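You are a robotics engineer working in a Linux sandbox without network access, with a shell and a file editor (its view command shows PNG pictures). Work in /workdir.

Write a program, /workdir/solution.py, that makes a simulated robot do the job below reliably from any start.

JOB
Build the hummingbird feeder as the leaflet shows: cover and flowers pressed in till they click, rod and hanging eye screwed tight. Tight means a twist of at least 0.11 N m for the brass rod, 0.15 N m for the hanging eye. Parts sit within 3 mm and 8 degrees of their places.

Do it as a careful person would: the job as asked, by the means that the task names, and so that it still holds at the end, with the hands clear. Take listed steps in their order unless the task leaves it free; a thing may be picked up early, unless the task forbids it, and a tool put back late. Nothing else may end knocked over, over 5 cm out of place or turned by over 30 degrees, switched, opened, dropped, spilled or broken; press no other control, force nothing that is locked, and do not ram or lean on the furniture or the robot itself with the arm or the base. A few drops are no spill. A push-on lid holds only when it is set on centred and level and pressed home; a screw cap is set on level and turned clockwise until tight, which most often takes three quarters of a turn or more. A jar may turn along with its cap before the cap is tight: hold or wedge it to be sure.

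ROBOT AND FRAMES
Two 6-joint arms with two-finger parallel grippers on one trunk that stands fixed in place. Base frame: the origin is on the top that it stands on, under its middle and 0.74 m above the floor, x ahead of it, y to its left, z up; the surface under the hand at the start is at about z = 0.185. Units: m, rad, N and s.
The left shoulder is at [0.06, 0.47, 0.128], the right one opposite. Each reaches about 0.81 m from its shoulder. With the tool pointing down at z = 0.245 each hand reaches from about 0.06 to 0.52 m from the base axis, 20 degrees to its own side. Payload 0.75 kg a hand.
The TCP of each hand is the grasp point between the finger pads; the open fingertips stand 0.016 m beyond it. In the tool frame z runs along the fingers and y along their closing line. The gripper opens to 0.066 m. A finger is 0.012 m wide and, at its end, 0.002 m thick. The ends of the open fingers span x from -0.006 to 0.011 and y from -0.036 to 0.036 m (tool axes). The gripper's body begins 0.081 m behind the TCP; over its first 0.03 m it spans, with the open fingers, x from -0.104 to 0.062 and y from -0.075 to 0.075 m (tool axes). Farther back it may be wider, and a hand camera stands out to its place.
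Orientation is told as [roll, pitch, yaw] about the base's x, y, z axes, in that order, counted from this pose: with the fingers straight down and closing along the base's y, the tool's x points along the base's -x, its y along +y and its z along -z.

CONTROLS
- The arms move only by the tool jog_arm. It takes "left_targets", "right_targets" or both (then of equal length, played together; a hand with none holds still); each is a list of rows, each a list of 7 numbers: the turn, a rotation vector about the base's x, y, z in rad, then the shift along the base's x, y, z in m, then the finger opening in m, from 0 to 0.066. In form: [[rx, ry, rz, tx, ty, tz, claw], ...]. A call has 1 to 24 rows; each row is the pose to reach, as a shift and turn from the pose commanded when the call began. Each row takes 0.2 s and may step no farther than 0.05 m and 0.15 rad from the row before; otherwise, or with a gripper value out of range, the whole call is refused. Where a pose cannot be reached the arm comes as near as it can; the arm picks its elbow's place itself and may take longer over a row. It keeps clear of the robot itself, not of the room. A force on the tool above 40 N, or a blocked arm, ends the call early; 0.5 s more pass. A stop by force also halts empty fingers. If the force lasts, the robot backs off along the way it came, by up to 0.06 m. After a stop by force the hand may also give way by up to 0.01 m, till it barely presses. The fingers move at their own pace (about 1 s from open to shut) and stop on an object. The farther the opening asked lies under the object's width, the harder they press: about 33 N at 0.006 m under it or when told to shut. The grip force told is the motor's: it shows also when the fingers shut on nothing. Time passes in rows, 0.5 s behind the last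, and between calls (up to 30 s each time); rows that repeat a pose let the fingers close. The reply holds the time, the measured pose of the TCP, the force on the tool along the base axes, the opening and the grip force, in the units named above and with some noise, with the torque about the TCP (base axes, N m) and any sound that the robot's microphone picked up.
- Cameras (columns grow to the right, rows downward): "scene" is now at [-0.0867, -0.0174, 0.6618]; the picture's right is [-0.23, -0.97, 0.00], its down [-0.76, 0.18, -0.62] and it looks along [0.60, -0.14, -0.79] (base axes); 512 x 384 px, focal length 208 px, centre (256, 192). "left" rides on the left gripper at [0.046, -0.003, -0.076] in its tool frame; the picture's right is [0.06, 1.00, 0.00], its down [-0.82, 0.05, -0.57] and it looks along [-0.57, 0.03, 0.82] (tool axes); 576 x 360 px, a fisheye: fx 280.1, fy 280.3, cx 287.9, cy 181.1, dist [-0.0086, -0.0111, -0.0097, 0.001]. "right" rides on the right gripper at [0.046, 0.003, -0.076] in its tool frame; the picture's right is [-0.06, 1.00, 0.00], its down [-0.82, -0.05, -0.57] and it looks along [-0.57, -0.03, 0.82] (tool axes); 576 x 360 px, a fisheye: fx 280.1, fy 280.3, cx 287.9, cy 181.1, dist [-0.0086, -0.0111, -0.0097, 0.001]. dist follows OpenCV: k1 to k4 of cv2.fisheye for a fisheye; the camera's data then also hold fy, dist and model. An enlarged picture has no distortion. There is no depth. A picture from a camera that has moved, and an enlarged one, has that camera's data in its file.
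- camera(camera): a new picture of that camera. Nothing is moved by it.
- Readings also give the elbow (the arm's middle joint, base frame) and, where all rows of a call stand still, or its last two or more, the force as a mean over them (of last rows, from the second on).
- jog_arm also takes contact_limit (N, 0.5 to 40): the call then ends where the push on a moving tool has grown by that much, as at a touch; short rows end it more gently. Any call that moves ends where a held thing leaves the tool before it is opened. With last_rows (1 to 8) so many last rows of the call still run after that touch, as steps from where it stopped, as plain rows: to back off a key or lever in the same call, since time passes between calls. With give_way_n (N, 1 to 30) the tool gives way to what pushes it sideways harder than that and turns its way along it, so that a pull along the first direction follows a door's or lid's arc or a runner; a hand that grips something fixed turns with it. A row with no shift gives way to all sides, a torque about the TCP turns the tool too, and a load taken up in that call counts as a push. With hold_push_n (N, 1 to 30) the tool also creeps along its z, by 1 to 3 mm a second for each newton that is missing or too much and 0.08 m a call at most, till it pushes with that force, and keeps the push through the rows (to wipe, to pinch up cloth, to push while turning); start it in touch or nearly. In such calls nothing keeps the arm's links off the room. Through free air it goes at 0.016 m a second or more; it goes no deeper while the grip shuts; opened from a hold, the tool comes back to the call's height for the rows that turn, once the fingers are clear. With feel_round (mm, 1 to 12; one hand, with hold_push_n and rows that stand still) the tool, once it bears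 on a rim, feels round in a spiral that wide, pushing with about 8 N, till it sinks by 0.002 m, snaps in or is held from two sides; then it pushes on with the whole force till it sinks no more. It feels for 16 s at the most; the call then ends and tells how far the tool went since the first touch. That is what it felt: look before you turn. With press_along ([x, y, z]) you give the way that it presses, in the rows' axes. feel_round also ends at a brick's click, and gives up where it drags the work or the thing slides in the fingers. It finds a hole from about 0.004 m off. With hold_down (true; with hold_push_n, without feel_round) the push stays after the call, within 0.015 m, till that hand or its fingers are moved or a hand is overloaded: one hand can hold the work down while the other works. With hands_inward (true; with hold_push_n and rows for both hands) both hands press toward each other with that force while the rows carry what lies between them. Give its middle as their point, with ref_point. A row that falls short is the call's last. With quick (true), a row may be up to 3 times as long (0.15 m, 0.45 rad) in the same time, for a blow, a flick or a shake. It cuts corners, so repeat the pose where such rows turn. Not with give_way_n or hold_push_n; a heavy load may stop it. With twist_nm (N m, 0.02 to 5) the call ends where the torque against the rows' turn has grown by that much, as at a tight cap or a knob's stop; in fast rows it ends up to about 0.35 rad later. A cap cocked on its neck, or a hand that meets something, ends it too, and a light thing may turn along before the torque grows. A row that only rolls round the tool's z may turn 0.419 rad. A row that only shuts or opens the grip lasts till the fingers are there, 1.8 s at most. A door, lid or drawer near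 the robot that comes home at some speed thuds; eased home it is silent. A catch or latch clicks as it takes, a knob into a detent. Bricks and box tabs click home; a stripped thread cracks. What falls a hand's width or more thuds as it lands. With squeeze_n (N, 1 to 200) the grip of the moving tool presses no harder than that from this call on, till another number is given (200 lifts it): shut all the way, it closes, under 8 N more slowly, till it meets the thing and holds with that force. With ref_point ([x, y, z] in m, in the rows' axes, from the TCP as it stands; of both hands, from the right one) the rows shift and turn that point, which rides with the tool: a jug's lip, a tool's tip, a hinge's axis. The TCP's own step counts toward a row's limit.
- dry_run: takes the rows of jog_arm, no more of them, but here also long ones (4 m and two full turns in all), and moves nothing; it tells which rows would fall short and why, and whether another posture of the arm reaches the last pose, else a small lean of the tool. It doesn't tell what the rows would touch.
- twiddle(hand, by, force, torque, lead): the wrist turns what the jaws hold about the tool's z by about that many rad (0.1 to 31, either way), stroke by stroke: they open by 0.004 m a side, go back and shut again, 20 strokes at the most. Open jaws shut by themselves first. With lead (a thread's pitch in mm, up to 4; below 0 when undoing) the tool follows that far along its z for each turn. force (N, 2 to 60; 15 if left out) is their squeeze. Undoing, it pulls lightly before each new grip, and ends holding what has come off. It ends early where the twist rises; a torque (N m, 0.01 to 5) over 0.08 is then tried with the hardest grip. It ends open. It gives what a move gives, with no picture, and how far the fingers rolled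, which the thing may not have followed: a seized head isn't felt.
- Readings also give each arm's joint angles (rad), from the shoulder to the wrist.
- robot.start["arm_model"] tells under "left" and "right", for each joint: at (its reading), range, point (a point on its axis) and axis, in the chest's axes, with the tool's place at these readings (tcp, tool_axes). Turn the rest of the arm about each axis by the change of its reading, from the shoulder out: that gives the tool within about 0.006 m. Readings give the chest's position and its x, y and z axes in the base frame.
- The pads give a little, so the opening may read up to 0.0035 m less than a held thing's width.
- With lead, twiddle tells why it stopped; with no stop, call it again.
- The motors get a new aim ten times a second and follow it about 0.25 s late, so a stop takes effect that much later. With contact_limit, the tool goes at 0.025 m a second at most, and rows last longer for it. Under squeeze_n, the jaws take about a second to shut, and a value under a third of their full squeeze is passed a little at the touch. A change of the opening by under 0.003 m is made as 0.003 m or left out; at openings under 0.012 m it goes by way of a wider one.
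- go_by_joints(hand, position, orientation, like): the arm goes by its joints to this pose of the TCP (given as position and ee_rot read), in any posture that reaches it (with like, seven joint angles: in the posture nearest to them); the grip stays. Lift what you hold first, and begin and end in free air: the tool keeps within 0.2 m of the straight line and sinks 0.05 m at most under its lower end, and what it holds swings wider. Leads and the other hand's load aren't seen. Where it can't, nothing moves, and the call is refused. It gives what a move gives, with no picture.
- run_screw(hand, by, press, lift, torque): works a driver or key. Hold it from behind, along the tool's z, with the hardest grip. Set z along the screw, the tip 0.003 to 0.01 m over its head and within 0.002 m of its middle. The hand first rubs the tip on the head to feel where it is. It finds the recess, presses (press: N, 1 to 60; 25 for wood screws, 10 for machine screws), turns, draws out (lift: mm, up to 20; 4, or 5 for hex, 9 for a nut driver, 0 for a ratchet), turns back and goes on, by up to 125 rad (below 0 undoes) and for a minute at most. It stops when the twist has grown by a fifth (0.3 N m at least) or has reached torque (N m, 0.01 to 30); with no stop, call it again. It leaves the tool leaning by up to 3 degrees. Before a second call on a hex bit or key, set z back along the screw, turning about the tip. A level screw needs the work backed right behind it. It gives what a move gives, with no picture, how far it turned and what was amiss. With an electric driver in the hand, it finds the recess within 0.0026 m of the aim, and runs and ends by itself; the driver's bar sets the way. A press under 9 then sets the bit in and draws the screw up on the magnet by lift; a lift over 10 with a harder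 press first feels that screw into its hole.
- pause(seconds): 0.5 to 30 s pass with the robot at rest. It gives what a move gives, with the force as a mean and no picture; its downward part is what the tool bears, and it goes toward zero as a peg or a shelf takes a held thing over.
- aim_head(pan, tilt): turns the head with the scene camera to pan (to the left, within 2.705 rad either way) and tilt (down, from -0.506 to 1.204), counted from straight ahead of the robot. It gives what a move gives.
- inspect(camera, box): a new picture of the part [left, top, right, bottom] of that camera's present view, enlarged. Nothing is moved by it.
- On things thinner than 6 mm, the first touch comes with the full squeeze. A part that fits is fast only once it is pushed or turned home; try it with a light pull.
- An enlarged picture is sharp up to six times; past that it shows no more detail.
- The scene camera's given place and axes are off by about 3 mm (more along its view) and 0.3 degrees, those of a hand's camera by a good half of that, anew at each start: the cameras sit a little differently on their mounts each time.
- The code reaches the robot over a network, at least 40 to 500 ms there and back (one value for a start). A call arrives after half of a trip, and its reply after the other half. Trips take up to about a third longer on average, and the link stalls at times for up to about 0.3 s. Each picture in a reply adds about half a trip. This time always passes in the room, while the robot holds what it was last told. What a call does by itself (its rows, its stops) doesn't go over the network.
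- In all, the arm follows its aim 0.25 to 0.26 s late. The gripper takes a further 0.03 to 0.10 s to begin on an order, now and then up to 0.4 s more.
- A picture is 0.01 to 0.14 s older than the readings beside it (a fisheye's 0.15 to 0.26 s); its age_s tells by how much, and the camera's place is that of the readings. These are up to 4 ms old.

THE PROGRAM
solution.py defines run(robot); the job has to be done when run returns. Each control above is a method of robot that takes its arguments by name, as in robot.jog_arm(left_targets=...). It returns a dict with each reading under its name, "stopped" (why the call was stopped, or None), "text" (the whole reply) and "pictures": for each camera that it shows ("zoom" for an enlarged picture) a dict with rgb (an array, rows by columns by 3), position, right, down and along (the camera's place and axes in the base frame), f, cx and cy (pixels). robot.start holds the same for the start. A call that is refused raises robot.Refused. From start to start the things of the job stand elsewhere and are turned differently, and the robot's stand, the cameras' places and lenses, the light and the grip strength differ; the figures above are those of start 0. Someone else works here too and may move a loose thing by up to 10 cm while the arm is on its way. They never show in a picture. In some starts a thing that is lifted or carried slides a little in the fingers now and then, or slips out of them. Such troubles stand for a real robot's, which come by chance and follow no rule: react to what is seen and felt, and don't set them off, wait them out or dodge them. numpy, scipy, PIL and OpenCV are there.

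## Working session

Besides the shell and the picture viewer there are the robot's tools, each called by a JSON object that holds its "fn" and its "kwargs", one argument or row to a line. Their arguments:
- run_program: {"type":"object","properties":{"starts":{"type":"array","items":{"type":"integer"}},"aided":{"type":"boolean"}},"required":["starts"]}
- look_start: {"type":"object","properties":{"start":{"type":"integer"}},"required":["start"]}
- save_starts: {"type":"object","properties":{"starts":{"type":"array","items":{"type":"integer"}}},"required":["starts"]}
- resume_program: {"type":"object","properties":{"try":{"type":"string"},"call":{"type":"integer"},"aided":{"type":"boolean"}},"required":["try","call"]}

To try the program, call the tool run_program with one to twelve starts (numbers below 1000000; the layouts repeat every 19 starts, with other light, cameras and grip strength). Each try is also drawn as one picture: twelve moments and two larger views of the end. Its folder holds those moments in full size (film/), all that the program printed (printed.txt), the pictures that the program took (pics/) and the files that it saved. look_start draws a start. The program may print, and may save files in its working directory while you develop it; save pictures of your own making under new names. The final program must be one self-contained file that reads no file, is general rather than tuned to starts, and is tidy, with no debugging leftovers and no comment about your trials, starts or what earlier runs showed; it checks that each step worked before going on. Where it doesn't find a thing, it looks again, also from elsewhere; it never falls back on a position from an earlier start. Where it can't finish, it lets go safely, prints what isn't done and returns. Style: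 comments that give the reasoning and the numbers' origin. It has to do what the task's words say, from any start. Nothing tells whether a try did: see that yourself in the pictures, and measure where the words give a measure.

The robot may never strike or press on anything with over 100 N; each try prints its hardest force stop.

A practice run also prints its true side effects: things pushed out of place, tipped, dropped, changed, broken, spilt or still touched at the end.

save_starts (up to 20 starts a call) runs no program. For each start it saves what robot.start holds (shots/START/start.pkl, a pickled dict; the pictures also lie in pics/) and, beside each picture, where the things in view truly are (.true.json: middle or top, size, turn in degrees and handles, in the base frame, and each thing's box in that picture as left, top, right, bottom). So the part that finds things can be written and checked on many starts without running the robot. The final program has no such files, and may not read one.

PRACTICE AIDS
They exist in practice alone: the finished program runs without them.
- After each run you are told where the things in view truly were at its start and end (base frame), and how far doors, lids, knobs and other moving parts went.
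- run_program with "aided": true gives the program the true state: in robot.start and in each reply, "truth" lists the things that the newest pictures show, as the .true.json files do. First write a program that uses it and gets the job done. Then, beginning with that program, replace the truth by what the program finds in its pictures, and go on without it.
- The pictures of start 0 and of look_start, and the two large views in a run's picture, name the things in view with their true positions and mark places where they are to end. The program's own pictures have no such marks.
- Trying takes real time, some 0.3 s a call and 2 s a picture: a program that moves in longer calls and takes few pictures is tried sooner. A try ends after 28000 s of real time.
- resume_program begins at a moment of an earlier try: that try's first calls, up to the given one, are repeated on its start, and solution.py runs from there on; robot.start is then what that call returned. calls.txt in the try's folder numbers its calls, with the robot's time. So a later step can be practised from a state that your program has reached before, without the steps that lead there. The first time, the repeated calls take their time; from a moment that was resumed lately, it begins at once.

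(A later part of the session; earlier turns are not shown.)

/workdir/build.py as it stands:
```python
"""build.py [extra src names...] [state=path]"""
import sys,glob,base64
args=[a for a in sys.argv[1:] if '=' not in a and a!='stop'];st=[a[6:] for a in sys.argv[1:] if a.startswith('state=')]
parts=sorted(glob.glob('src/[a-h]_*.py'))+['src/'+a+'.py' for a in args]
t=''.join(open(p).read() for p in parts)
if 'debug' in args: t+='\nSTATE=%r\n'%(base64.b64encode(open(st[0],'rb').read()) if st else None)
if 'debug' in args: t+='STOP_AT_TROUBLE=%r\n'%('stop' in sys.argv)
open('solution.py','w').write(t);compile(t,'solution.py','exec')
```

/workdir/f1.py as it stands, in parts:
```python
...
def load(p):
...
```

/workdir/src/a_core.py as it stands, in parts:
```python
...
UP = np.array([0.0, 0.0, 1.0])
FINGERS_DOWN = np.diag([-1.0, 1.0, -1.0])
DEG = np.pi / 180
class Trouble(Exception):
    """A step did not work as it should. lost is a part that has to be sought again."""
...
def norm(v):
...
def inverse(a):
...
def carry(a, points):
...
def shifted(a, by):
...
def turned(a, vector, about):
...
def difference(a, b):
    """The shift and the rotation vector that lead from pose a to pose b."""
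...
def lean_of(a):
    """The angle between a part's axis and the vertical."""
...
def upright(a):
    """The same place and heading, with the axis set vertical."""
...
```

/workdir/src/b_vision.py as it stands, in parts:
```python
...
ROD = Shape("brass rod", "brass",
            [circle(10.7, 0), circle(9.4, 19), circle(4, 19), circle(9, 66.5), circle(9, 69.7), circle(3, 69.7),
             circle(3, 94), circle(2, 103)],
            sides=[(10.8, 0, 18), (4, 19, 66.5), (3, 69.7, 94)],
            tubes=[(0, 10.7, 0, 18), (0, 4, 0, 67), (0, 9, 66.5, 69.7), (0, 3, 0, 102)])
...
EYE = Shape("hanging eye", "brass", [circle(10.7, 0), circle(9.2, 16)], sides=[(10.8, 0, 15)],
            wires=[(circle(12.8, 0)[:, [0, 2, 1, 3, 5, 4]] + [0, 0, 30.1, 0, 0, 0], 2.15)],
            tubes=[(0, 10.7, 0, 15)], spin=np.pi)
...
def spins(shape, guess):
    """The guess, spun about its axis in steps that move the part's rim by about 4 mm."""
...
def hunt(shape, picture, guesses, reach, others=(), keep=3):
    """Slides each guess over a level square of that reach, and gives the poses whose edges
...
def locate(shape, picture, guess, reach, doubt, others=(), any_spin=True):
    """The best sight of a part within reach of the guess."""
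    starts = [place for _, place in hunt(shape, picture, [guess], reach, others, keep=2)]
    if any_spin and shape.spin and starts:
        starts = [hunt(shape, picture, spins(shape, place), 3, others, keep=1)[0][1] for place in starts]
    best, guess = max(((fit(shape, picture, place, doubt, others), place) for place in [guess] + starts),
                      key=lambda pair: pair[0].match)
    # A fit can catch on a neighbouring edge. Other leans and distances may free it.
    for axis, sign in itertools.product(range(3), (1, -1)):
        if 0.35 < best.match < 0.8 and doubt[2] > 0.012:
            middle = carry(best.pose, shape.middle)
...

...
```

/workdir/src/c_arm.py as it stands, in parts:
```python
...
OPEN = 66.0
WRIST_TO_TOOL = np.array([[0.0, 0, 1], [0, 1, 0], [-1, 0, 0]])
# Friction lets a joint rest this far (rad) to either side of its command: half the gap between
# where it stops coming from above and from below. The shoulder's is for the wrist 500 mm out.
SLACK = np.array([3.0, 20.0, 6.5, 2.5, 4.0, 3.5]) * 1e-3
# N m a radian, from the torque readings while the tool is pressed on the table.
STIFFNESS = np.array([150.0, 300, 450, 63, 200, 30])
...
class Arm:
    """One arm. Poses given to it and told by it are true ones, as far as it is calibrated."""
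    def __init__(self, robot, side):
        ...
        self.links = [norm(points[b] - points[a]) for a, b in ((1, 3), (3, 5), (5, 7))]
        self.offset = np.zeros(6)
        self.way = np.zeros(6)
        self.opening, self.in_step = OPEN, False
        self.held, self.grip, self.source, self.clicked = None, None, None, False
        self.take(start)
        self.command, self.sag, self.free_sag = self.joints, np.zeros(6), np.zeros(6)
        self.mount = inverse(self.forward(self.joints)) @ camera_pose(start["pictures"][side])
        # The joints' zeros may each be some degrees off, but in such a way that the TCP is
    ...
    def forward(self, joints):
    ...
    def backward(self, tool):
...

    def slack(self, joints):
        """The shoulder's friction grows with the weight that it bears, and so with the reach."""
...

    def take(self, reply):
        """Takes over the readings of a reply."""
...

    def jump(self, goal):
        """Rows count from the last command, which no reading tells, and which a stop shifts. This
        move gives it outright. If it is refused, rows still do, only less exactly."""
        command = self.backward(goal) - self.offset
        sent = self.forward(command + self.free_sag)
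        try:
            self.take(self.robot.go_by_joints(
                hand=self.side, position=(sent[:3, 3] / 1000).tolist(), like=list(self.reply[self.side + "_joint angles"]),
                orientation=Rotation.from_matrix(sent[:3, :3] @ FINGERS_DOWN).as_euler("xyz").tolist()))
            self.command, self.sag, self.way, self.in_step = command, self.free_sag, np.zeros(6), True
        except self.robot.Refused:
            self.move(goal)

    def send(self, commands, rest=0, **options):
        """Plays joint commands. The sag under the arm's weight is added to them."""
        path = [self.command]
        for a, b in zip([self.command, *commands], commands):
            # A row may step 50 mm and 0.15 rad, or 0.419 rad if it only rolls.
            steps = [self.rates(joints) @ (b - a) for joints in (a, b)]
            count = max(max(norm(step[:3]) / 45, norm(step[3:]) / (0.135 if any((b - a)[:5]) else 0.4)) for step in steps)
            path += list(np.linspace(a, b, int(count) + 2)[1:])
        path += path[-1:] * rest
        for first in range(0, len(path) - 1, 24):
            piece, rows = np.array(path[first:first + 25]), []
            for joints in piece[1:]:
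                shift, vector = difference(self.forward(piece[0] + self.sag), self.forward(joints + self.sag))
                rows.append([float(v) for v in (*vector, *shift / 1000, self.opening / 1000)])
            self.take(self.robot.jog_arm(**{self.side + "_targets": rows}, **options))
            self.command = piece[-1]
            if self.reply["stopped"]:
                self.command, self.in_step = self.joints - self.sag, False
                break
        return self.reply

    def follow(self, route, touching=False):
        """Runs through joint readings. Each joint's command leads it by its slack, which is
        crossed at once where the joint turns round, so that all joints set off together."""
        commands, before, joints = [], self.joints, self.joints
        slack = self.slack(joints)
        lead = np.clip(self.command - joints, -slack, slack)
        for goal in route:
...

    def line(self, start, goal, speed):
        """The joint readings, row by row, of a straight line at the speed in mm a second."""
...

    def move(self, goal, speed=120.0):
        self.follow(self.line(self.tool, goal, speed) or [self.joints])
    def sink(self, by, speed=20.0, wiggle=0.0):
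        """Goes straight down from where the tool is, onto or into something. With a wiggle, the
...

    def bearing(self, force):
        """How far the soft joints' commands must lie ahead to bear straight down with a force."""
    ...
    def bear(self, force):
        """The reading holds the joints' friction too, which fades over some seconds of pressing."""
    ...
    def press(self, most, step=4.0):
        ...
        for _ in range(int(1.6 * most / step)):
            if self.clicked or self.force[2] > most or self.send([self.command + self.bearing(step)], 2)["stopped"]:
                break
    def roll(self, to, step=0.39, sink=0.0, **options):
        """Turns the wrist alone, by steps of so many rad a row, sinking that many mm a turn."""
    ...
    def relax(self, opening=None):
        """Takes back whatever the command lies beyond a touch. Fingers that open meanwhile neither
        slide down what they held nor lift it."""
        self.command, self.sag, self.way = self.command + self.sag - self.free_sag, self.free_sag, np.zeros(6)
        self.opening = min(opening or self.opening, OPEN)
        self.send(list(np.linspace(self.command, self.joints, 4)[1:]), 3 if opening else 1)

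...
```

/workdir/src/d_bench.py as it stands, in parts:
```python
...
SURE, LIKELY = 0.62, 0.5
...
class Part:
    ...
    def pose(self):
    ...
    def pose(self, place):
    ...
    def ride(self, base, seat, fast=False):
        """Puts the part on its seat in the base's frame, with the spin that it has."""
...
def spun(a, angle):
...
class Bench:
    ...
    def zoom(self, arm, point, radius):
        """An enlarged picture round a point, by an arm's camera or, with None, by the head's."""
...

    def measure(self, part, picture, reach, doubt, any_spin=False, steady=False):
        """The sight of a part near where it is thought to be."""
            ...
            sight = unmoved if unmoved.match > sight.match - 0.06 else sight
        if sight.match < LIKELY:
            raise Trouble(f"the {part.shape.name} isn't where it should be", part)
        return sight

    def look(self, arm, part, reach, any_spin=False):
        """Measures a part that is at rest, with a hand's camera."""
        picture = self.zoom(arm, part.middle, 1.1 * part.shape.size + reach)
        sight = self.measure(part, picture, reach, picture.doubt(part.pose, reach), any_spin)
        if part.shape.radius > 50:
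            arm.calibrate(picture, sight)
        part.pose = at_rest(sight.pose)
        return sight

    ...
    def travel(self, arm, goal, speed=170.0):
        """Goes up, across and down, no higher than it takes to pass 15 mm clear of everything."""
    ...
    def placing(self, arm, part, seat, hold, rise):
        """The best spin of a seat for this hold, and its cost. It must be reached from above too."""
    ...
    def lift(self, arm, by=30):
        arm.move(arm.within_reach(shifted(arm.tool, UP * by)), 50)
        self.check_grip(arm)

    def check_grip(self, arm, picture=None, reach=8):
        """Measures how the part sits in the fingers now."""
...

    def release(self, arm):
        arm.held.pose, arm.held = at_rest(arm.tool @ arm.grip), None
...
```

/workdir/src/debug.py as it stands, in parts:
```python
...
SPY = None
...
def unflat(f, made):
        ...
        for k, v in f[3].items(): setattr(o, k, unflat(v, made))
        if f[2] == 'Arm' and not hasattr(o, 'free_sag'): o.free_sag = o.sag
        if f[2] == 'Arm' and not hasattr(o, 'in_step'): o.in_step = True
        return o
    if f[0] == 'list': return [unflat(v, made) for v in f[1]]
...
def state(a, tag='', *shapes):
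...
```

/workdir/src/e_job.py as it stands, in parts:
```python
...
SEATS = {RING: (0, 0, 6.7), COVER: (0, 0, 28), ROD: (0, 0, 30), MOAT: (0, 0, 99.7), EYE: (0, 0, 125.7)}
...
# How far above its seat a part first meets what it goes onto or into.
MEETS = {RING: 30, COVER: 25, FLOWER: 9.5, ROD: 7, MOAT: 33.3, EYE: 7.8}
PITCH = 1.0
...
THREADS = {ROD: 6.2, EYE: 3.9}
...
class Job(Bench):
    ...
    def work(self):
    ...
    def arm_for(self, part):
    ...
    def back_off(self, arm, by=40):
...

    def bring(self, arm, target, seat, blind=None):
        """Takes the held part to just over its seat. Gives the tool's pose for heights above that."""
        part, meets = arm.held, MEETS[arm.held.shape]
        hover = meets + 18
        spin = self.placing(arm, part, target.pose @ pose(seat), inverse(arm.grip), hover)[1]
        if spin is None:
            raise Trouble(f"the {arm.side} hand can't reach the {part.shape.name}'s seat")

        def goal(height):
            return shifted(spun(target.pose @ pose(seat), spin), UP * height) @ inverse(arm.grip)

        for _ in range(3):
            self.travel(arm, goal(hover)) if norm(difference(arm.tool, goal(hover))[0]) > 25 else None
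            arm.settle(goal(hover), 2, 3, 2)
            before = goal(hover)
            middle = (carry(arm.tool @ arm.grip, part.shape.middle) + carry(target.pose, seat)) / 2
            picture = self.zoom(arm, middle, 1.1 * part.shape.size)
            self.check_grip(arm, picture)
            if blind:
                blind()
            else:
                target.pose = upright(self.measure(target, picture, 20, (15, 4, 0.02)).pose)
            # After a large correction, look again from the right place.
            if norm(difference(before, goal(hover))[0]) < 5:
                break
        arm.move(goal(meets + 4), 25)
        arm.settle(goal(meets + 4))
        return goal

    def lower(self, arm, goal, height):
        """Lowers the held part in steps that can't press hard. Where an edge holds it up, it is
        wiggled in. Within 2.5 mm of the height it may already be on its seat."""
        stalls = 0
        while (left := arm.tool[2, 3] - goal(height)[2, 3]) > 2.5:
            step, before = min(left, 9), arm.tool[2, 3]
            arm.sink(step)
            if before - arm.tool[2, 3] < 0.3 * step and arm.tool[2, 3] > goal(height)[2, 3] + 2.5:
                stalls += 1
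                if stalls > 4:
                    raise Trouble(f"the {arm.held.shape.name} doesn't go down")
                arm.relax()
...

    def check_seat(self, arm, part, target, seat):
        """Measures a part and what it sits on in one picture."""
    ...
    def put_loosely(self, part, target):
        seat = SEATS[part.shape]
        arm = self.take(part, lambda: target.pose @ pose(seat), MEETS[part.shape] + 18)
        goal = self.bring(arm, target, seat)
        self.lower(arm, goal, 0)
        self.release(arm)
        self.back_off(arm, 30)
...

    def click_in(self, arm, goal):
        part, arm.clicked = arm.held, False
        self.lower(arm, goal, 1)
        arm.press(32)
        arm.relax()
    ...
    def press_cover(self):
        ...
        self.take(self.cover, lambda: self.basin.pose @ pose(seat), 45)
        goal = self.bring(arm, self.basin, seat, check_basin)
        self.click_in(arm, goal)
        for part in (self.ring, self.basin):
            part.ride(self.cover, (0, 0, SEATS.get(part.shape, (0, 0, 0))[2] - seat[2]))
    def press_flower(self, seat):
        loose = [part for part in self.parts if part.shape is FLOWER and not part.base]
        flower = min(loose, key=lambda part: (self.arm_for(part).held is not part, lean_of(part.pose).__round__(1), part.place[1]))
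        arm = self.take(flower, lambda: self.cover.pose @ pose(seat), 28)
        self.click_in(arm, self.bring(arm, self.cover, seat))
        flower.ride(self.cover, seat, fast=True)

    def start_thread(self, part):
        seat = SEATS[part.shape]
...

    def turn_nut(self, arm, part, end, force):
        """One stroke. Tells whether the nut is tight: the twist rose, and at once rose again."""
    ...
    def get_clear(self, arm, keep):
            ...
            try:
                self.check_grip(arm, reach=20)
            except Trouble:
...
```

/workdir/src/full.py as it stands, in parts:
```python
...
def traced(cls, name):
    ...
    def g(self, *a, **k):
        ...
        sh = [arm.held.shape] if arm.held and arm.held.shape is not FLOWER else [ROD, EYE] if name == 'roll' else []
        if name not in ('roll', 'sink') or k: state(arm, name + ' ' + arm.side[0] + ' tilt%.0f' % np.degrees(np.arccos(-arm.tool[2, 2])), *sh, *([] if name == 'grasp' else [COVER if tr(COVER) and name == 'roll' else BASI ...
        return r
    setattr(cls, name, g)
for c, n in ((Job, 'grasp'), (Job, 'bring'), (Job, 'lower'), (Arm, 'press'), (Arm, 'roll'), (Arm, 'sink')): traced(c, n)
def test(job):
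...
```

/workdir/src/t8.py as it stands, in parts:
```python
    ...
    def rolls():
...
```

View /workdir/tmp/a.png

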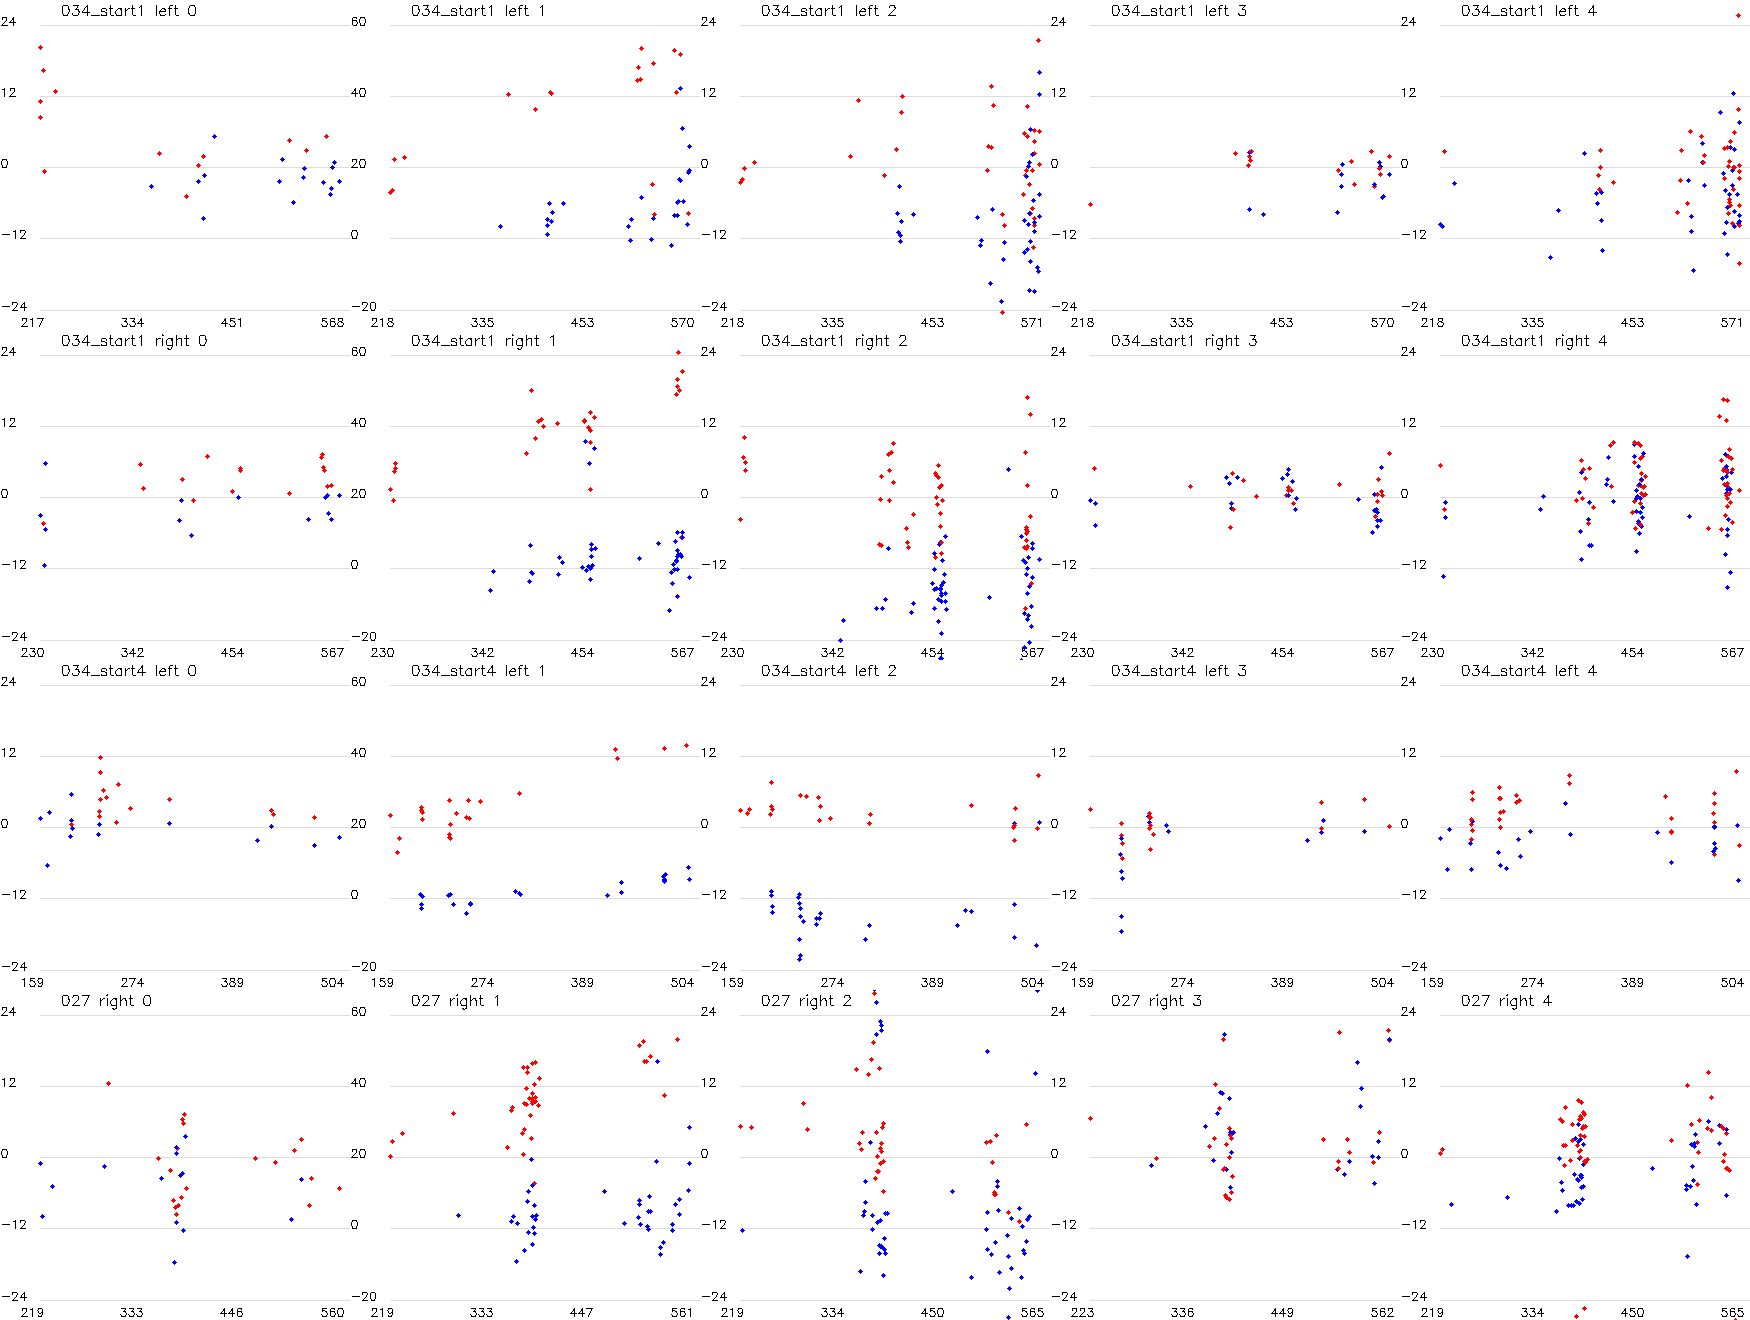

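```bash
cd /workdir && python3 - <<'EOF'
import pickle
L=pickle.load(open('runs/036_start1/log.pkl','rb'))
for e in L:
    if e[0]==434: print(e[3]['text'][:900]); print(e[3]['stopped'])
EOF
python3 lg.py 036 425 440 right "hanging eye" "brass rod" | cut -c1-200
cp -r src tmp/src_034
python3 - <<'EOF'
import re
p='/workdir/src/c_arm.py';t=open(p).read()
a=t.index('# Friction lets a joint rest');b=t.index('# N m a radian')
t=t[:a]+'''# A joint rests SAG short of its command under the arm's weight, and friction lets it stop up to
# SLACK to either side of that (rad): the middle and half the gap of where it stops coming from
# above and from below. The shoulder's hold for the wrist 500 mm out.
SAG = np.array([0.0, 25.0, -5.5, 0.0, 0.0, 0.0]) * 1e-3
SLACK = np.array([2.5, 21.0, 8.0, 1.5, 2.8, 3.0]) * 1e-3
'''+t[b:]
t=t.replace('''        self.offset = np.zeros(6)
        self.way = np.zeros(6)
''','''        self.offset, self.bias = np.zeros(6), np.zeros(6)
''').replace('''        self.command, self.sag, self.free_sag = self.joints, np.zeros(6), np.zeros(6)
''','''        self.command = self.joints
''')
a=t.index('    def slack(self');b=t.index('    def take(self')
t=t[:a]+'''    def command_for(self, joints, way=0):
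        """The command under which joints that turn this way stop at these readings. The
        shoulder's sag and friction grow with the weight that it bears, and so with the reach."""
        reach = self.links[0] * np.cos(joints[1]) + self.links[1] * np.cos(joints[1] - joints[2])
        return joints + self.bias + (SAG + way * SLACK) * (1, max(reach, 200) / 500, 1, 1, 1, 1)

'''+t[b:]
a=t.index('    def jump(self');b=t.index('    def line(self')
t=t[:a]+'''    def jump(self, goal):
        """Rows count from the last command, which no reading tells, and which a stop shifts. This
        move gives it outright. If it is refused, rows still do, only less exactly."""
        joints = self.backward(goal) - self.offset
        command = self.command_for(joints, np.sign(np.round(joints - self.joints, 2)))
        sent = self.forward(command)
        angles = Rotation.from_matrix(sent[:3, :3] @ FINGERS_DOWN).as_euler("xyz")
        try:
            self.take(self.robot.go_by_joints(hand=self.side, position=(sent[:3, 3] / 1000).tolist(),
                                              orientation=angles.tolist(),
                                              like=list(self.reply[self.side + "_joint angles"])))
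            self.command, self.in_step = command, True
        except self.robot.Refused:
            self.move(goal)

    def send(self, commands, rest=0, **options):
        """Plays joint commands, and then so many rows at rest. Gives why it was stopped, if it was."""
        path = [self.command]
        for a, b in zip([self.command, *commands], commands):
            # A row may step 50 mm and 0.15 rad, or 0.419 rad if it only rolls.
            most = 0.135 if any((b - a)[:5]) else 0.4
            steps = [self.rates(joints) @ (b - a) for joints in (a, b)]
            count = max(max(norm(step[:3]) / 45, norm(step[3:]) / most) for step in steps)
            path += list(np.linspace(a, b, int(count) + 2)[1:])
        path += path[-1:] * rest
        for first in range(0, len(path) - 1, 24):
            piece, rows = path[first:first + 25], []
            for joints in piece[1:]:
                shift, vector = difference(self.forward(piece[0]), self.forward(joints))
                rows.append([float(v) for v in (*vector, *shift / 1000, self.opening / 1000)])
            self.take(self.robot.jog_arm(**{self.side + "_targets": rows}, **options))
            self.command = piece[-1]
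            if self.reply["stopped"] or "hold_push_n" in options:
                self.command, self.in_step = self.joints, False
                break
        return self.reply["stopped"]

    def follow(self, route, touching=False):
        """Runs through joint readings. A joint that is to turn gets its slack added at once, so
        that all set off together. One that isn't rests in the middle of it, where it stays put."""
        ways = np.diff([self.joints, *route], axis=0)
        ways = np.sign(ways) * (abs(ways) > 2e-4)
        if self.send([self.command_for(joints, way) for joints, way in zip(route, ways)], 1):
            raise Trouble(f"the {self.side} arm was stopped: {self.reply['stopped']}")
        miss = (route[-1] - self.joints) * abs(ways[-1]) * (not touching)
        if self.in_step:
            # Each call lands some mrad off by chance, so only a share of the miss is believed.
            self.bias = self.bias + 0.2 * np.clip(miss, -0.01, 0.01)
        else:
            self.command = self.command - miss

'''+t[b:]
a=t.index('    def move(self');b=t.index('    def bearing(self')
t=t[:a]+'''    def move(self, goal, speed=120.0, touching=False):
        self.follow(self.line(self.tool, goal, speed) or [self.joints], touching)

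    def steer(self, point, target):
        """The turns of shoulder, forearm and wrist that take a point of the tool to the target.
        The shoulder gives the height, the other two the place; they have the least slack."""
        step, free = np.zeros(6), [1, 3, 4]
        for _ in range(2):
            joints = self.joints + self.offset + step
            tool, rates = self.forward(joints), self.rates(joints)[:, free]
            rates = rates[:3] + np.cross(rates[3:].T, tool[:3, :3] @ point).T
            step[free] += np.linalg.lstsq(rates, target - carry(tool, point), rcond=0.02)[0]
        return step

    def aim(self, point, target, within):
        """Trims the wrist till the shoulder alone would take the point to the target."""
        for _ in range(7):
            step = self.steer(point, target) * (0, 0, 0, 1, 1, 0)
            step *= np.linalg.norm(self.rates(self.joints)[:2] * step, axis=0) > within
            if not any(step):
                break
            self.follow([self.joints + step])

    def dip(self, by, touching=True):
        """Sinks by the shoulder alone. If that is held up, no other joint runs on sideways."""
        step = np.array([0, -by / self.rates(self.joints)[2, 1], 0, 0, 0, 0])
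        self.follow([self.joints + step * share for share in np.linspace(0, 1, int(abs(by) / 5) + 2)[1:]], touching)

    def settle(self, goal, within=0.6):
        """Corrects by the readings till the TCP is at the goal."""
        for _ in range(2):
            shift, vector = difference(self.tool, goal)
            if norm(shift[:2]) > 4 or norm(vector) > 1.5 * DEG:
                self.move(goal, 40)
        for _ in range(2):
            self.aim(np.zeros(3), goal[:3, 3], within)
            if abs(self.tool[2, 3] - goal[2, 3]) > 2.5 * within:
                self.dip(self.tool[2, 3] - goal[2, 3], touching=False)

    def feel(self):
        """Seeks a hole round the place where the held part is held up."""
        self.send([self.command], 3, hold_push_n=8, feel_round=3, press_along=[0, 0, -1])

'''+t[b:]
t=t.replace('''self.send([self.command + self.bearing(step)], 2)["stopped"]:''','''self.send([self.command + self.bearing(step)], 2):''')
t=t.replace('''        self.command, self.sag, self.way = self.command + self.sag - self.free_sag, self.free_sag, np.zeros(6)
        self.opening = min(opening or self.opening, OPEN)
        self.send(list(np.linspace(self.command, self.joints, 4)[1:]), 3 if opening else 1)''','''        self.opening = min(opening or self.opening, OPEN)
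        self.send(list(np.linspace(self.command, self.command_for(self.joints), 4)[1:]), 3 if opening else 1)''')
open(p,'w').write(t)
p='/workdir/src/debug.py';t=open(p).read()
t=t.replace('''        if f[2] == 'Arm' and not hasattr(o, 'free_sag'): o.free_sag = o.sag
        if f[2] == 'Arm' and not hasattr(o, 'in_step'): o.in_step = True
''','''        if f[2] == 'Arm' and hasattr(o, 'sag'): o.command, o.bias = o.command + o.sag, np.zeros(6); del o.sag
''')
open(p,'w').write(t)
EOF
grep -n "sink\|settle" src/d_bench.py src/e_job.py
```

```text
t: 698.0
left_position: [0.3276, 0.4571, 0.2677]
left_ee_rot: [0.065, -0.253, -0.099]
left_contact_force: [-0.3, -0.7, -0.1]
left_mean force: [0.02, -0.03, -0.05]
left_ft_torque: [-0.01, -0.04, 0.03]
left_gripper_width: 0.0594
left_grasp_force: 0.1
left_joint angles: [0.096, -0.459, 0.0, 1.906, -0.065, 1.443, 0.005]
left_elbow: [-0.019, 0.4781, 0.423]
right_position: [0.426, -0.2009, 0.1823]
right_ee_rot: [0.047, 0.051, 0.705]
right_contact_force: [8.3, 6.4, 7.3]
right_mean force: [0.51, -0.61, 14.25]
right_ft_torque: [-0.35, 0.28, 0.03]
right_gripper_width: 0.0207
right_grasp_force: 31.1
right_joint angles: [0.616, 0.374, 0.0, 1.21, 0.042, 1.613, -0.087]
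right_elbow: [0.195, -0.3752, 0.386]
right joints allow a turn about the tool's z of: [3.142, -2.967]
the right tool went since the first touch: [0.0016, 0.0017, -0.0068]
chest position: [0.0001, 0.0001, 0.128]
chest axes: [[1.0, 0.0, 0
stopped in row 4 (right hand): it sank and bears again, or is held from two sides; the commanded pose is now the measured one
425 4 [  7.2  -1.6 -29.8] -> [ 422.4 -204.1  197.1] [ 2.9  3.  39.6] F [3. 3. 7.] Tz -0.02 w21.0 | 424 -199 115 y94.0 t0 | 423 -199 194 y40.0 t1 
426 2 [ 1.3  0.6 -1.8] -> [ 423.4 -204.   195.4] [ 2.7  3.  39.4] F [2. 2. 8.] Tz 0.09 w21.0 | 424 -199 115 y94.0 t0 | 424 -200 193 y40.0 t1 
427 2 [-0.3  1.4 -0.1] -> [ 423.9 -203.5  193.7] [ 2.7  2.8 39.3] F [-3. -2.  3.] Tz -0.03 w21.0 | 424 -199 115 y94.0 t0 | 425 -199 191 y40.0 t1 
428 2 [-0.3 -0.3  3.6] -> [ 422.7 -203.5  193.6] [ 3.   3.5 39.3] F [-19. -12.  -9.] Tz -0.02 w21.0 | 424 -199 115 y94.0 t0 | 424 -199 191 y40.0 t2 
429 2 [ 1.8 -1.1  1.7] -> [ 424.5 -203.8  195.6] [ 2.9  3.3 39.7] F [-19. -13. -10.] Tz -0.01 w21.0 | 424 -199 115 y94.0 t0 | 425 -199 193 y40.0 t2 
430 2 [-1.1  1.3 -1.1] -> [ 423.3 -201.4  195.9] [ 3.7  3.1 39.6] F [-9. -6. -3.] Tz -0.02 w21.0 | 424 -199 115 y94.0 t0 | 424 -197 193 y40.0 t2 
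431 2 [ 1.3 -2.7 -2.5] -> [ 425.3 -204.1  193.8] [ 3.1  3.5 39.4] F [-2. -0.  2.] Tz 0.02 w21.0 | 424 -199 115 y94.0 t0 | 426 -200 191 y40.0 t2 
432 2 [-2.2  2.   0.9] -> [ 423.7 -204.2  193.5] [ 2.8  4.  39.4] F [-12.  -9.  -5.] Tz 0.02 w21.0 | 424 -199 115 y94.0 t0 | 425 -200 191 y40.0 t2 
433 2 [-0.5  1.6  0.9] -> [ 423.3 -203.4  193.5] [ 2.8  4.2 39.6] F [-18. -14. -10.] Tz -0.07 w21.0 | 424 -199 115 y94.0 t0 | 424 -199 191 y40.0 t3 
434 4 [0 0 0] -> [ 426.  -200.9  182.3] [ 2.7  2.9 40.4] F [8. 6. 7.] Tz 0.03 w20.7 | 425 -198 115 y94.0 t0 | 425 -198 187 y29.0 t0 STOP
435 2 [0. 0. 0.] -> [ 426.  -200.9  182.3] [ 2.7  2.8 40.4] F [8. 5. 7.] Tz 0.01 w20.7 | 425 -198 115 y94.0 t0 | 425 -198 187 y29.0 t0 
436 4 [ 1.1  0.7 15.5] -> [ 425.6 -201.1  196.6] [ 2.8  3.8 40.7] F [-19. -12. -13.] Tz -0.07 w20.7 | 424 -199 129 y95.0 t1 | 425 -199 201 y29.0 t1 
439 3 [ 0.4 -1.7  1.9] -> [ 426.3 -202.4  196.2] [ 3.4  3.4 47.4] F [22. 17.  2.] Tz -0.04 w20.7 | 424 -200 129 y101.0 t1 | 426 -200 201 y36.0 t1 
440 2 [-2.7  0.3  8.8] -> [ 424.5 -202.6  205.1] [ 3.5  2.3 47.6] F [20. 13. -0.] Tz -0.02 w20.7 | 423 -200 137 y102.0 t1 | 424 -200 209 y36.0 t1 
src/d_bench.py:320:        arm.settle(shifted(part.pose @ hold, UP * 30), 1.5, 5, 2)
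src/d_bench.py:322:        arm.settle(part.pose @ hold)
src/e_job.py:113:        arm.sink(arm.tool[2, 3] - (place @ inverse(arm.grip))[2, 3] + 4, 30)
src/e_job.py:133:            arm.settle(goal(hover), 2, 3, 2)
src/e_job.py:146:        arm.settle(goal(meets + 4))
src/e_job.py:155:            arm.sink(step)
src/e_job.py:162:                arm.sink(6, wiggle=1.5 + 0.5 * stalls)
src/e_job.py:286:            arm.settle(pose((*axis[:2], part.place[2] + height), axes), 1.0, 1.5, 4)
```

```bash
cd /workdir && python3 - <<'EOF'
p='/workdir/src/d_bench.py';t=open(p).read()
t=t.replace('''        arm.settle(shifted(part.pose @ hold, UP * 30), 1.5, 5, 2)
        arm.move(part.pose @ hold, 40)
        arm.settle(part.pose @ hold)
''','''        arm.move(shifted(part.pose @ hold, UP * 24), 30)
        arm.move(shifted(part.pose @ hold, UP), 40)
        arm.settle(part.pose @ hold)
''')
a=t.index('    def check_grip(');b=t.index('    def release(')
t=t[:a]+'''    def check_grip(self, arm, picture=None):
        """Measures how the part sits in the fingers now. It may have swung about the pads."""
        part = arm.held
        picture = picture or self.zoom(arm, carry(arm.tool @ arm.grip, part.shape.middle), 1.2 * part.shape.size + 12)
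        best = None
        for degrees in 0, 8, -8, 16, -16, 26, -26, 38, -38:
            part.pose = picture.tool @ turned(arm.grip, np.array([0, degrees * DEG, 0]), 12 * UP)
            sight = self.sight_of(part, picture, 8, (4, 4, 0.08), steady=not degrees)
            best = sight if not best or sight.match > best.match + 0.03 else best
            if best.match > 0.72:
                break
        part.pose = best.pose
        self.expect(part, best)
        arm.grip = arm.mount @ best.local

'''+t[b:]
t=t.replace('''    def measure(self, part, picture, reach, doubt, any_spin=False, steady=False):''','''    def sight_of(self, part, picture, reach, doubt, any_spin=False, steady=False):''')
t=t.replace('''        if sight.match < LIKELY:
            raise Trouble(f"the {part.shape.name} isn't where it should be", part)
        return sight
''','''        return sight

    def expect(self, part, sight):
        if sight.match < LIKELY:
            raise Trouble(f"the {part.shape.name} isn't where it should be", part)
        return sight

    def measure(self, part, *where, **how):
        return self.expect(part, self.sight_of(part, *where, **how))
''')
open(p,'w').write(t)
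p='/workdir/src/b_vision.py';t=open(p).read()
t=t.replace('''    if any_spin and shape.spin and starts:
        starts = [hunt(shape, picture, spins(shape, place), 3, others, keep=1)[0][1] for place in starts]''','''    if any_spin and shape.spin:
        starts = [found for place in starts for _, found in hunt(shape, picture, spins(shape, place), 3, others, keep=1)]''')
open(p,'w').write(t)
p='/workdir/src/e_job.py';t=open(p).read()
t=t.replace('''        arm.sink(arm.tool[2, 3] - (place @ inverse(arm.grip))[2, 3] + 4, 30)
''','''        arm.move(shifted(place, -UP * 4) @ inverse(arm.grip), 30, touching=True)
''')
t=t.replace('''self.check_grip(arm, reach=20)''','''self.check_grip(arm)''')
t=t.replace('''axes), 1.0, 1.5, 4)''','''axes))''')
a=t.index('    def bring(');b=t.index('    def check_seat(')
t=t[:a]+'''    def bring(self, arm, target, seat, blind=None):
        """Lines the held part up over its seat, and sinks it 5 mm past where it meets the work.
        That last stretch is an arc about the shoulder, so it starts from the same arc."""
        part, meets = arm.held, UP * MEETS[arm.held.shape]
        spin = self.placing(arm, part, target.pose @ pose(seat), inverse(arm.grip), meets[2] + HOVER)[1]
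        if spin is None:
            raise Trouble(f"the {arm.side} hand can't reach the {part.shape.name}'s seat")

        def hover():
            joints = arm.backward(spun(target.pose @ pose(seat + meets), spin) @ inverse(arm.grip))
            joints[1] += HOVER / arm.rates(joints)[2, 1]
            return arm.forward(joints)

        for _ in range(3):
            if norm(difference(arm.tool, hover())[0][:2]) > 15 or not arm.in_step:
                self.travel(arm, hover())
            else:
                arm.move(hover(), 40)
            middle = (carry(arm.tool @ arm.grip, part.shape.middle) + carry(target.pose, seat)) / 2
            picture = self.zoom(arm, middle, 1.1 * part.shape.size)
            self.check_grip(arm, picture)
            if blind:
                blind()
            else:
                target.pose = upright(self.measure(target, picture, 20, (15, 4, 0.02)).pose)
            # What is left must be little enough for the wrist to make up without much lean.
            shift, vector = difference(arm.tool, hover())
            if norm(shift[:2]) < 4.5 and shift[2] < 7 and norm(vector[:2]) < 2 * DEG:
                break
        arm.aim(arm.grip[:3, 3], carry(target.pose, seat + meets), 0.35)
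        arm.dip(5 - self.lacking(arm, target, seat + meets)[2])

    def lacking(self, arm, target, seat):
        """The way from the held part's foot to a seat."""
        return carry(target.pose, seat) - (arm.tool @ arm.grip)[:3, 3]

    def lower(self, arm, target, seat):
        """Lowers the held part in steps that can't press hard. Tells whether it got to within
        2.5 mm of its seat's height; nearer than that it may be seated already."""
        stalled, felt = -self.lacking(arm, target, seat)[2] > MEETS[arm.held.shape] - 2.2, False
        while (way := self.lacking(arm, target, seat))[2] < -2.5:
            step, before = min(-way[2], 9), arm.tool[2, 3]
            arc = arm.rates(arm.joints)[:3, 1]
            if stalled and felt:
                return False
            if stalled:
                arm.feel()
            elif way[2] > -24 and norm(way - arc * way[2] / arc[2]) < 2:
                arm.dip(step)
            else:
                arm.move(shifted(arm.tool, (*way[:2], -step)), 20, touching=True)
            felt, stalled = felt or stalled, before - arm.tool[2, 3] < 0.3 * step
        return True

    def insert(self, arm, target, seat, blind=None):
        """Gets the held part down on its seat. Where it is held up, it is lined up afresh."""
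        for _ in range(3):
            self.bring(arm, target, seat, blind)
            if self.lower(arm, target, seat):
                return
            arm.relax()
            self.back_off(arm, MEETS[arm.held.shape] + HOVER + self.lacking(arm, target, seat)[2])
        raise Trouble(f"the {arm.held.shape.name} doesn't go down")

'''+t[b:]
t=t.replace('''        goal = self.bring(arm, target, seat)
        self.lower(arm, goal, 0)
''','''        self.insert(arm, target, seat)
''').replace("MEETS[part.shape] + 18)","MEETS[part.shape] + HOVER)")
t=t.replace('''    def click_in(self, arm, goal):
        part, arm.clicked = arm.held, False
        self.lower(arm, goal, 1)
''','''    def click_in(self, arm, target, seat, blind=None):
        part, arm.clicked = arm.held, False
        self.insert(arm, target, seat, blind)
''').replace('''        goal = self.bring(arm, self.basin, seat, check_basin)
        self.click_in(arm, goal)
''','''        self.click_in(arm, self.basin, seat, check_basin)
''').replace("self.click_in(arm, self.bring(arm, self.cover, seat))","self.click_in(arm, self.cover, seat)")
t=t.replace("lean_of(part.pose).__round__(1)","round(lean_of(part.pose), 1)")
t=t.replace("MOAT: 33.3, EYE: 7.8}","MOAT: 26, EYE: 7.8}\nHOVER = 19")
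a=t.index('    def start_thread(');b=t.index('    def turn_nut(')
t=t[:a]+'''    def caught(self, arm):
        """A light pull. If the thread has caught the held nut, the feeder comes along."""
        before, height = self.cover.pose, arm.tool[2, 3]
        arm.dip(-11, touching=False)
        risen = arm.tool[2, 3] - height
        self.cover.pose = shifted(before, UP * risen / 2)
        picture = self.zoom(arm, (arm.tool @ arm.grip)[:3, 3] - UP * 20, 60)
        sight = self.sight_of(self.cover, picture, 8, (4, 6, 0.02))
        self.cover.pose = before
        if self.expect(self.cover, sight).pose[2, 3] - before[2, 3] < risen / 2:
            return False
        arm.dip(risen + 1)
        return True

    def start_thread(self, part):
        seat = SEATS[part.shape]
        arm = self.take(part, lambda: self.cover.pose @ pose(seat), 28, self.arm_for(self.cover))
        for count in range(4):
            self.bring(arm, self.cover, seat)
            if count % 2:
                arm.feel()
            else:
                arm.dip(max(1, 4 - self.lacking(arm, self.cover, seat + UP * THREADS[part.shape])[2]))
            if self.caught(arm):
                self.release(arm)
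                return part.ride(self.cover, seat + UP * THREADS[part.shape])
        raise Trouble(f"the thread doesn't catch the {part.shape.name}")

'''+t[b:]
open(p,'w').write(t)
p='/workdir/src/full.py';t=open(p).read()
t=t.replace("if name not in ('roll', 'sink') or k:","if name != 'roll' or k:").replace("(Arm, 'sink'))","(Arm, 'feel'), (Arm, 'aim'), (Job, 'caught'))")
t=t.replace("state(arm, name + ' '","state(arm, name + ('' if r is None else '=%s' % r) + ' '")
open(p,'w').write(t)
EOF
cat > src/t1.py <<'EOF'

def test(job):
    job.attempt = 0
    eye = job.part(EYE); seat = SEATS[EYE]; arm = job.arms[1]
    aim = Arm.aim
    for off in [(0, 0), (0, 1.2), (0, -1.2), (1.2, 0), (-1.2, 0), (0, 0), (0, 2.2), (0, -2.2), (2.2, 0), (-2.2, 0), (0, 0), (0, 0)]:
        shift = arm.tool[:3, :3] @ [*off, 0]
        n = SPY.n
        Arm.aim = lambda self, point, target, within: aim(self, point, target + shift, within)
        job.bring(arm, job.cover, seat)
        Arm.aim = aim
        def tell(tag): state(arm, f'{tag} lack {arm.tool[:3, :3].T @ -job.lacking(arm, job.cover, seat)} calls {SPY.n - n}', EYE, ROD)
        tell(f'>> off {off}')
        arm.dip(max(1, 4 - job.lacking(arm, job.cover, seat + UP * THREADS[EYE])[2]))
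        tell('>>    dip')
        ok = job.caught(arm)
        print('>>    caught', ok)
        if not ok:
            Arm.aim = lambda self, point, target, within: aim(self, point, target + shift, within)
            job.bring(arm, job.cover, seat)
            Arm.aim = aim
            tell('>>    again')
            arm.feel()
            tell('>>    felt')
            ok = job.caught(arm)
            print('>>    caught', ok)
        if ok:
            r = arm.command[5]
            arm.bear(6)
            arm.roll(r - 1.0, 0.2)
            arm.dip(-16, False)
            tell('>>    undone')
            arm.roll(r, 0.3)
EOF
python3 build.py debug t1 state=runs/035_start1/state_hover.bin
```

```text
(no output)
```

{"fn": "resume_program", "kwargs": {
  "try": "035_start1",
  "call": 422,
  "aided": true
}}

```text
start 1: the program crashed; ended at 782 s after 58 calls; force stops 0; side effects: hum eye is still touched; picture: runs/037_start1/film.png
truly, at the start (base frame, m): nectar basin middle [0.478, 0.047, 0.033], turned 71.0 degrees; perch ring middle [0.408, -0.211, 0.02], turned 91.0 degrees; ant moat cup middle [0.573, -0.149, 0.018], turned 91.0 degrees; feeder cover middle [0.427, 0.292, 0.02], turned 86.0 degrees; flower port middle [0.582, 0.222, 0.019], turned 86.0 degrees; flower port middle [0.586, 0.282, 0.019], turned 86.0 degrees; flower port middle [0.493, 0.394, 0.017], turned -99.0 degrees; brass rod middle [0.577, -0.221, 0.057], turned 91.0 degrees; hanging eye middle [0.577, -0.281, 0.029], turned 91.0 degrees; breakfast plate middle [0.255, -0.73, 0.196], turned 180.0 degrees; berry bowl middle [0.295, -0.935, 0.208], turned 180.0 degrees; feeder leaflet middle [0.18, 0.04, 0.133], turned 90.0 degrees; flower tray middle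 [0.466, 0.29, 0.009], turned 86.0 degrees
truly, at the end (base frame, m): nectar basin middle [0.429, -0.199, 0.038], turned 30.0 degrees; perch ring middle [0.429, -0.199, 0.026], turned 81.0 degrees; ant moat cup middle [0.429, -0.198, 0.146], turned 104.0 degrees; feeder cover middle [0.429, -0.199, 0.048], turned 69.0 degrees; flower port middle [0.474, -0.216, 0.049], turned 30.0 degrees; flower port middle [0.421, -0.151, 0.049], turned 8.0 degrees; flower port middle [0.392, -0.229, 0.049], turned 169.0 degrees; brass rod middle [0.429, -0.199, 0.115], turned 94.0 degrees; hanging eye middle [0.403, -0.209, 0.182], turned -6.0 degrees; perch tray middle [0.462, -0.21, 0.007], turned 91.0 degrees; flower tray middle [0.466, 0.29, 0.009], turned 86.0 degrees; feeder leaflet middle [0.18, 0.04, 0.133], turned 90.0 degrees
9] sight_of hanging eye by right m0.55 s0.99 at [ 435.2 -206.3  186.3] moved [6.5 2.5 0.4] [ 1.1 -2.8  0.8]
 [469] sight_of hanging eye by right m0.34 s0.86 at [ 435.8 -207.7  180.8] moved [ 8.2  1.6 -4.5] [ 0.1  1.6 -0.8]
 [469] sight_of hanging eye by right m0.50 s0.96 at [ 436.5 -205.5  185.4] moved [ 6.9  2.8 -1.4] [-2.   2.4  1.3]
 [469] sight_of hanging eye by right m0.46 s0.88 at [ 427.3 -210.6  186.3] moved [ 0.8 -0.7  1.6] [ 1.4 -1.3 -0.3]
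 [469] sight_of hanging eye by right m0.27 s0.84 at [ 431.8 -208.   185.8] moved [ 1.3 -0.  -2. ] [-0.9 -2.4  0.6]
 [469] sight_of hanging eye by right m0.45 s0.82 at [ 425.6 -210.3  181.3] moved [ 0.4  0.4 -3.1] [ 6.4 -4.3 -1.9]
 [469] sight_of hanging eye by right m0.35 s0.81 at [ 433.1 -206.9  190. ] moved [1.7 0.7 0.9] [-1.9 -0.7  0. ]
 [469] sight_of hanging eye by right m0.44 s0.81 at [ 419.5 -214.7  182.5] moved [-3.9 -3.  -1.8] [ 3.  -0.7 -0.3]
 [469] sight_of hanging eye by right m0.23 s0.86 at [ 439.  -200.4  191.3] moved [6.8 6.9 0.3] [ 1.  -0.9  0.9]
 [469] sight_of cover by right m0.78 s0.40 at [ 429.1 -205.3   38.6] moved [-0.4 -0.5 -0.1] [ 0.  -0.1  0.1]
   477 >>    again lack [-9.4  5.6 -0.7] calls 28 [ 416.2 -204.9  178.6] [34.7 18.2] F [ 6.  3. 12.] Tz -0.13 roll 0.540 w 20.4 | 408 -204 157 y5.0 t44 | 428 -198 66 y94.0 t1
   [478] jog_arm stopped in row 4 (right hand): it sank and bears again, or is held from two side ['the right tool went since the first touch: [-0.0003, -0.0012, -0.0066]']
   478 >>    felt lack [-4.7  4.8  3.8] calls 29 [ 416.1 -205.9  171.8] [35.2 19.2] F [-1. -1. -0.] Tz 0.08 roll 0.542 w 20.4 | 404 -207 148 y-4.0 t60 | 429 -198 64 y94.0 t0
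 [480] sight_of cover by right m0.18 s0.51 at [ 428.7 -205.3   43.9] moved [-0.4  0.1  0.4] [-0.4 -0.4  0.2]
Traceback (most recent call last):
  File "solution.py", line 1564, in run
    test(restore(robot))
    ~~~~^^^^^^^^^^^^^^^^
  File "solution.py", line 1598, in test
    ok = job.caught(arm)
  File "solution.py", line 1337, in caught
    if self.expect(self.cover, sight).pose[2, 3] - before[2, 3] < risen / 2:
       ~~~~~~~~~~~^^^^^^^^^^^^^^^^^^^
  File "solution.py", line 866, in expect
    raise Trouble(f"the {part.shape.name} isn't where it should be", part)
<run_path>.Trouble: the cover isn't where it should be
```

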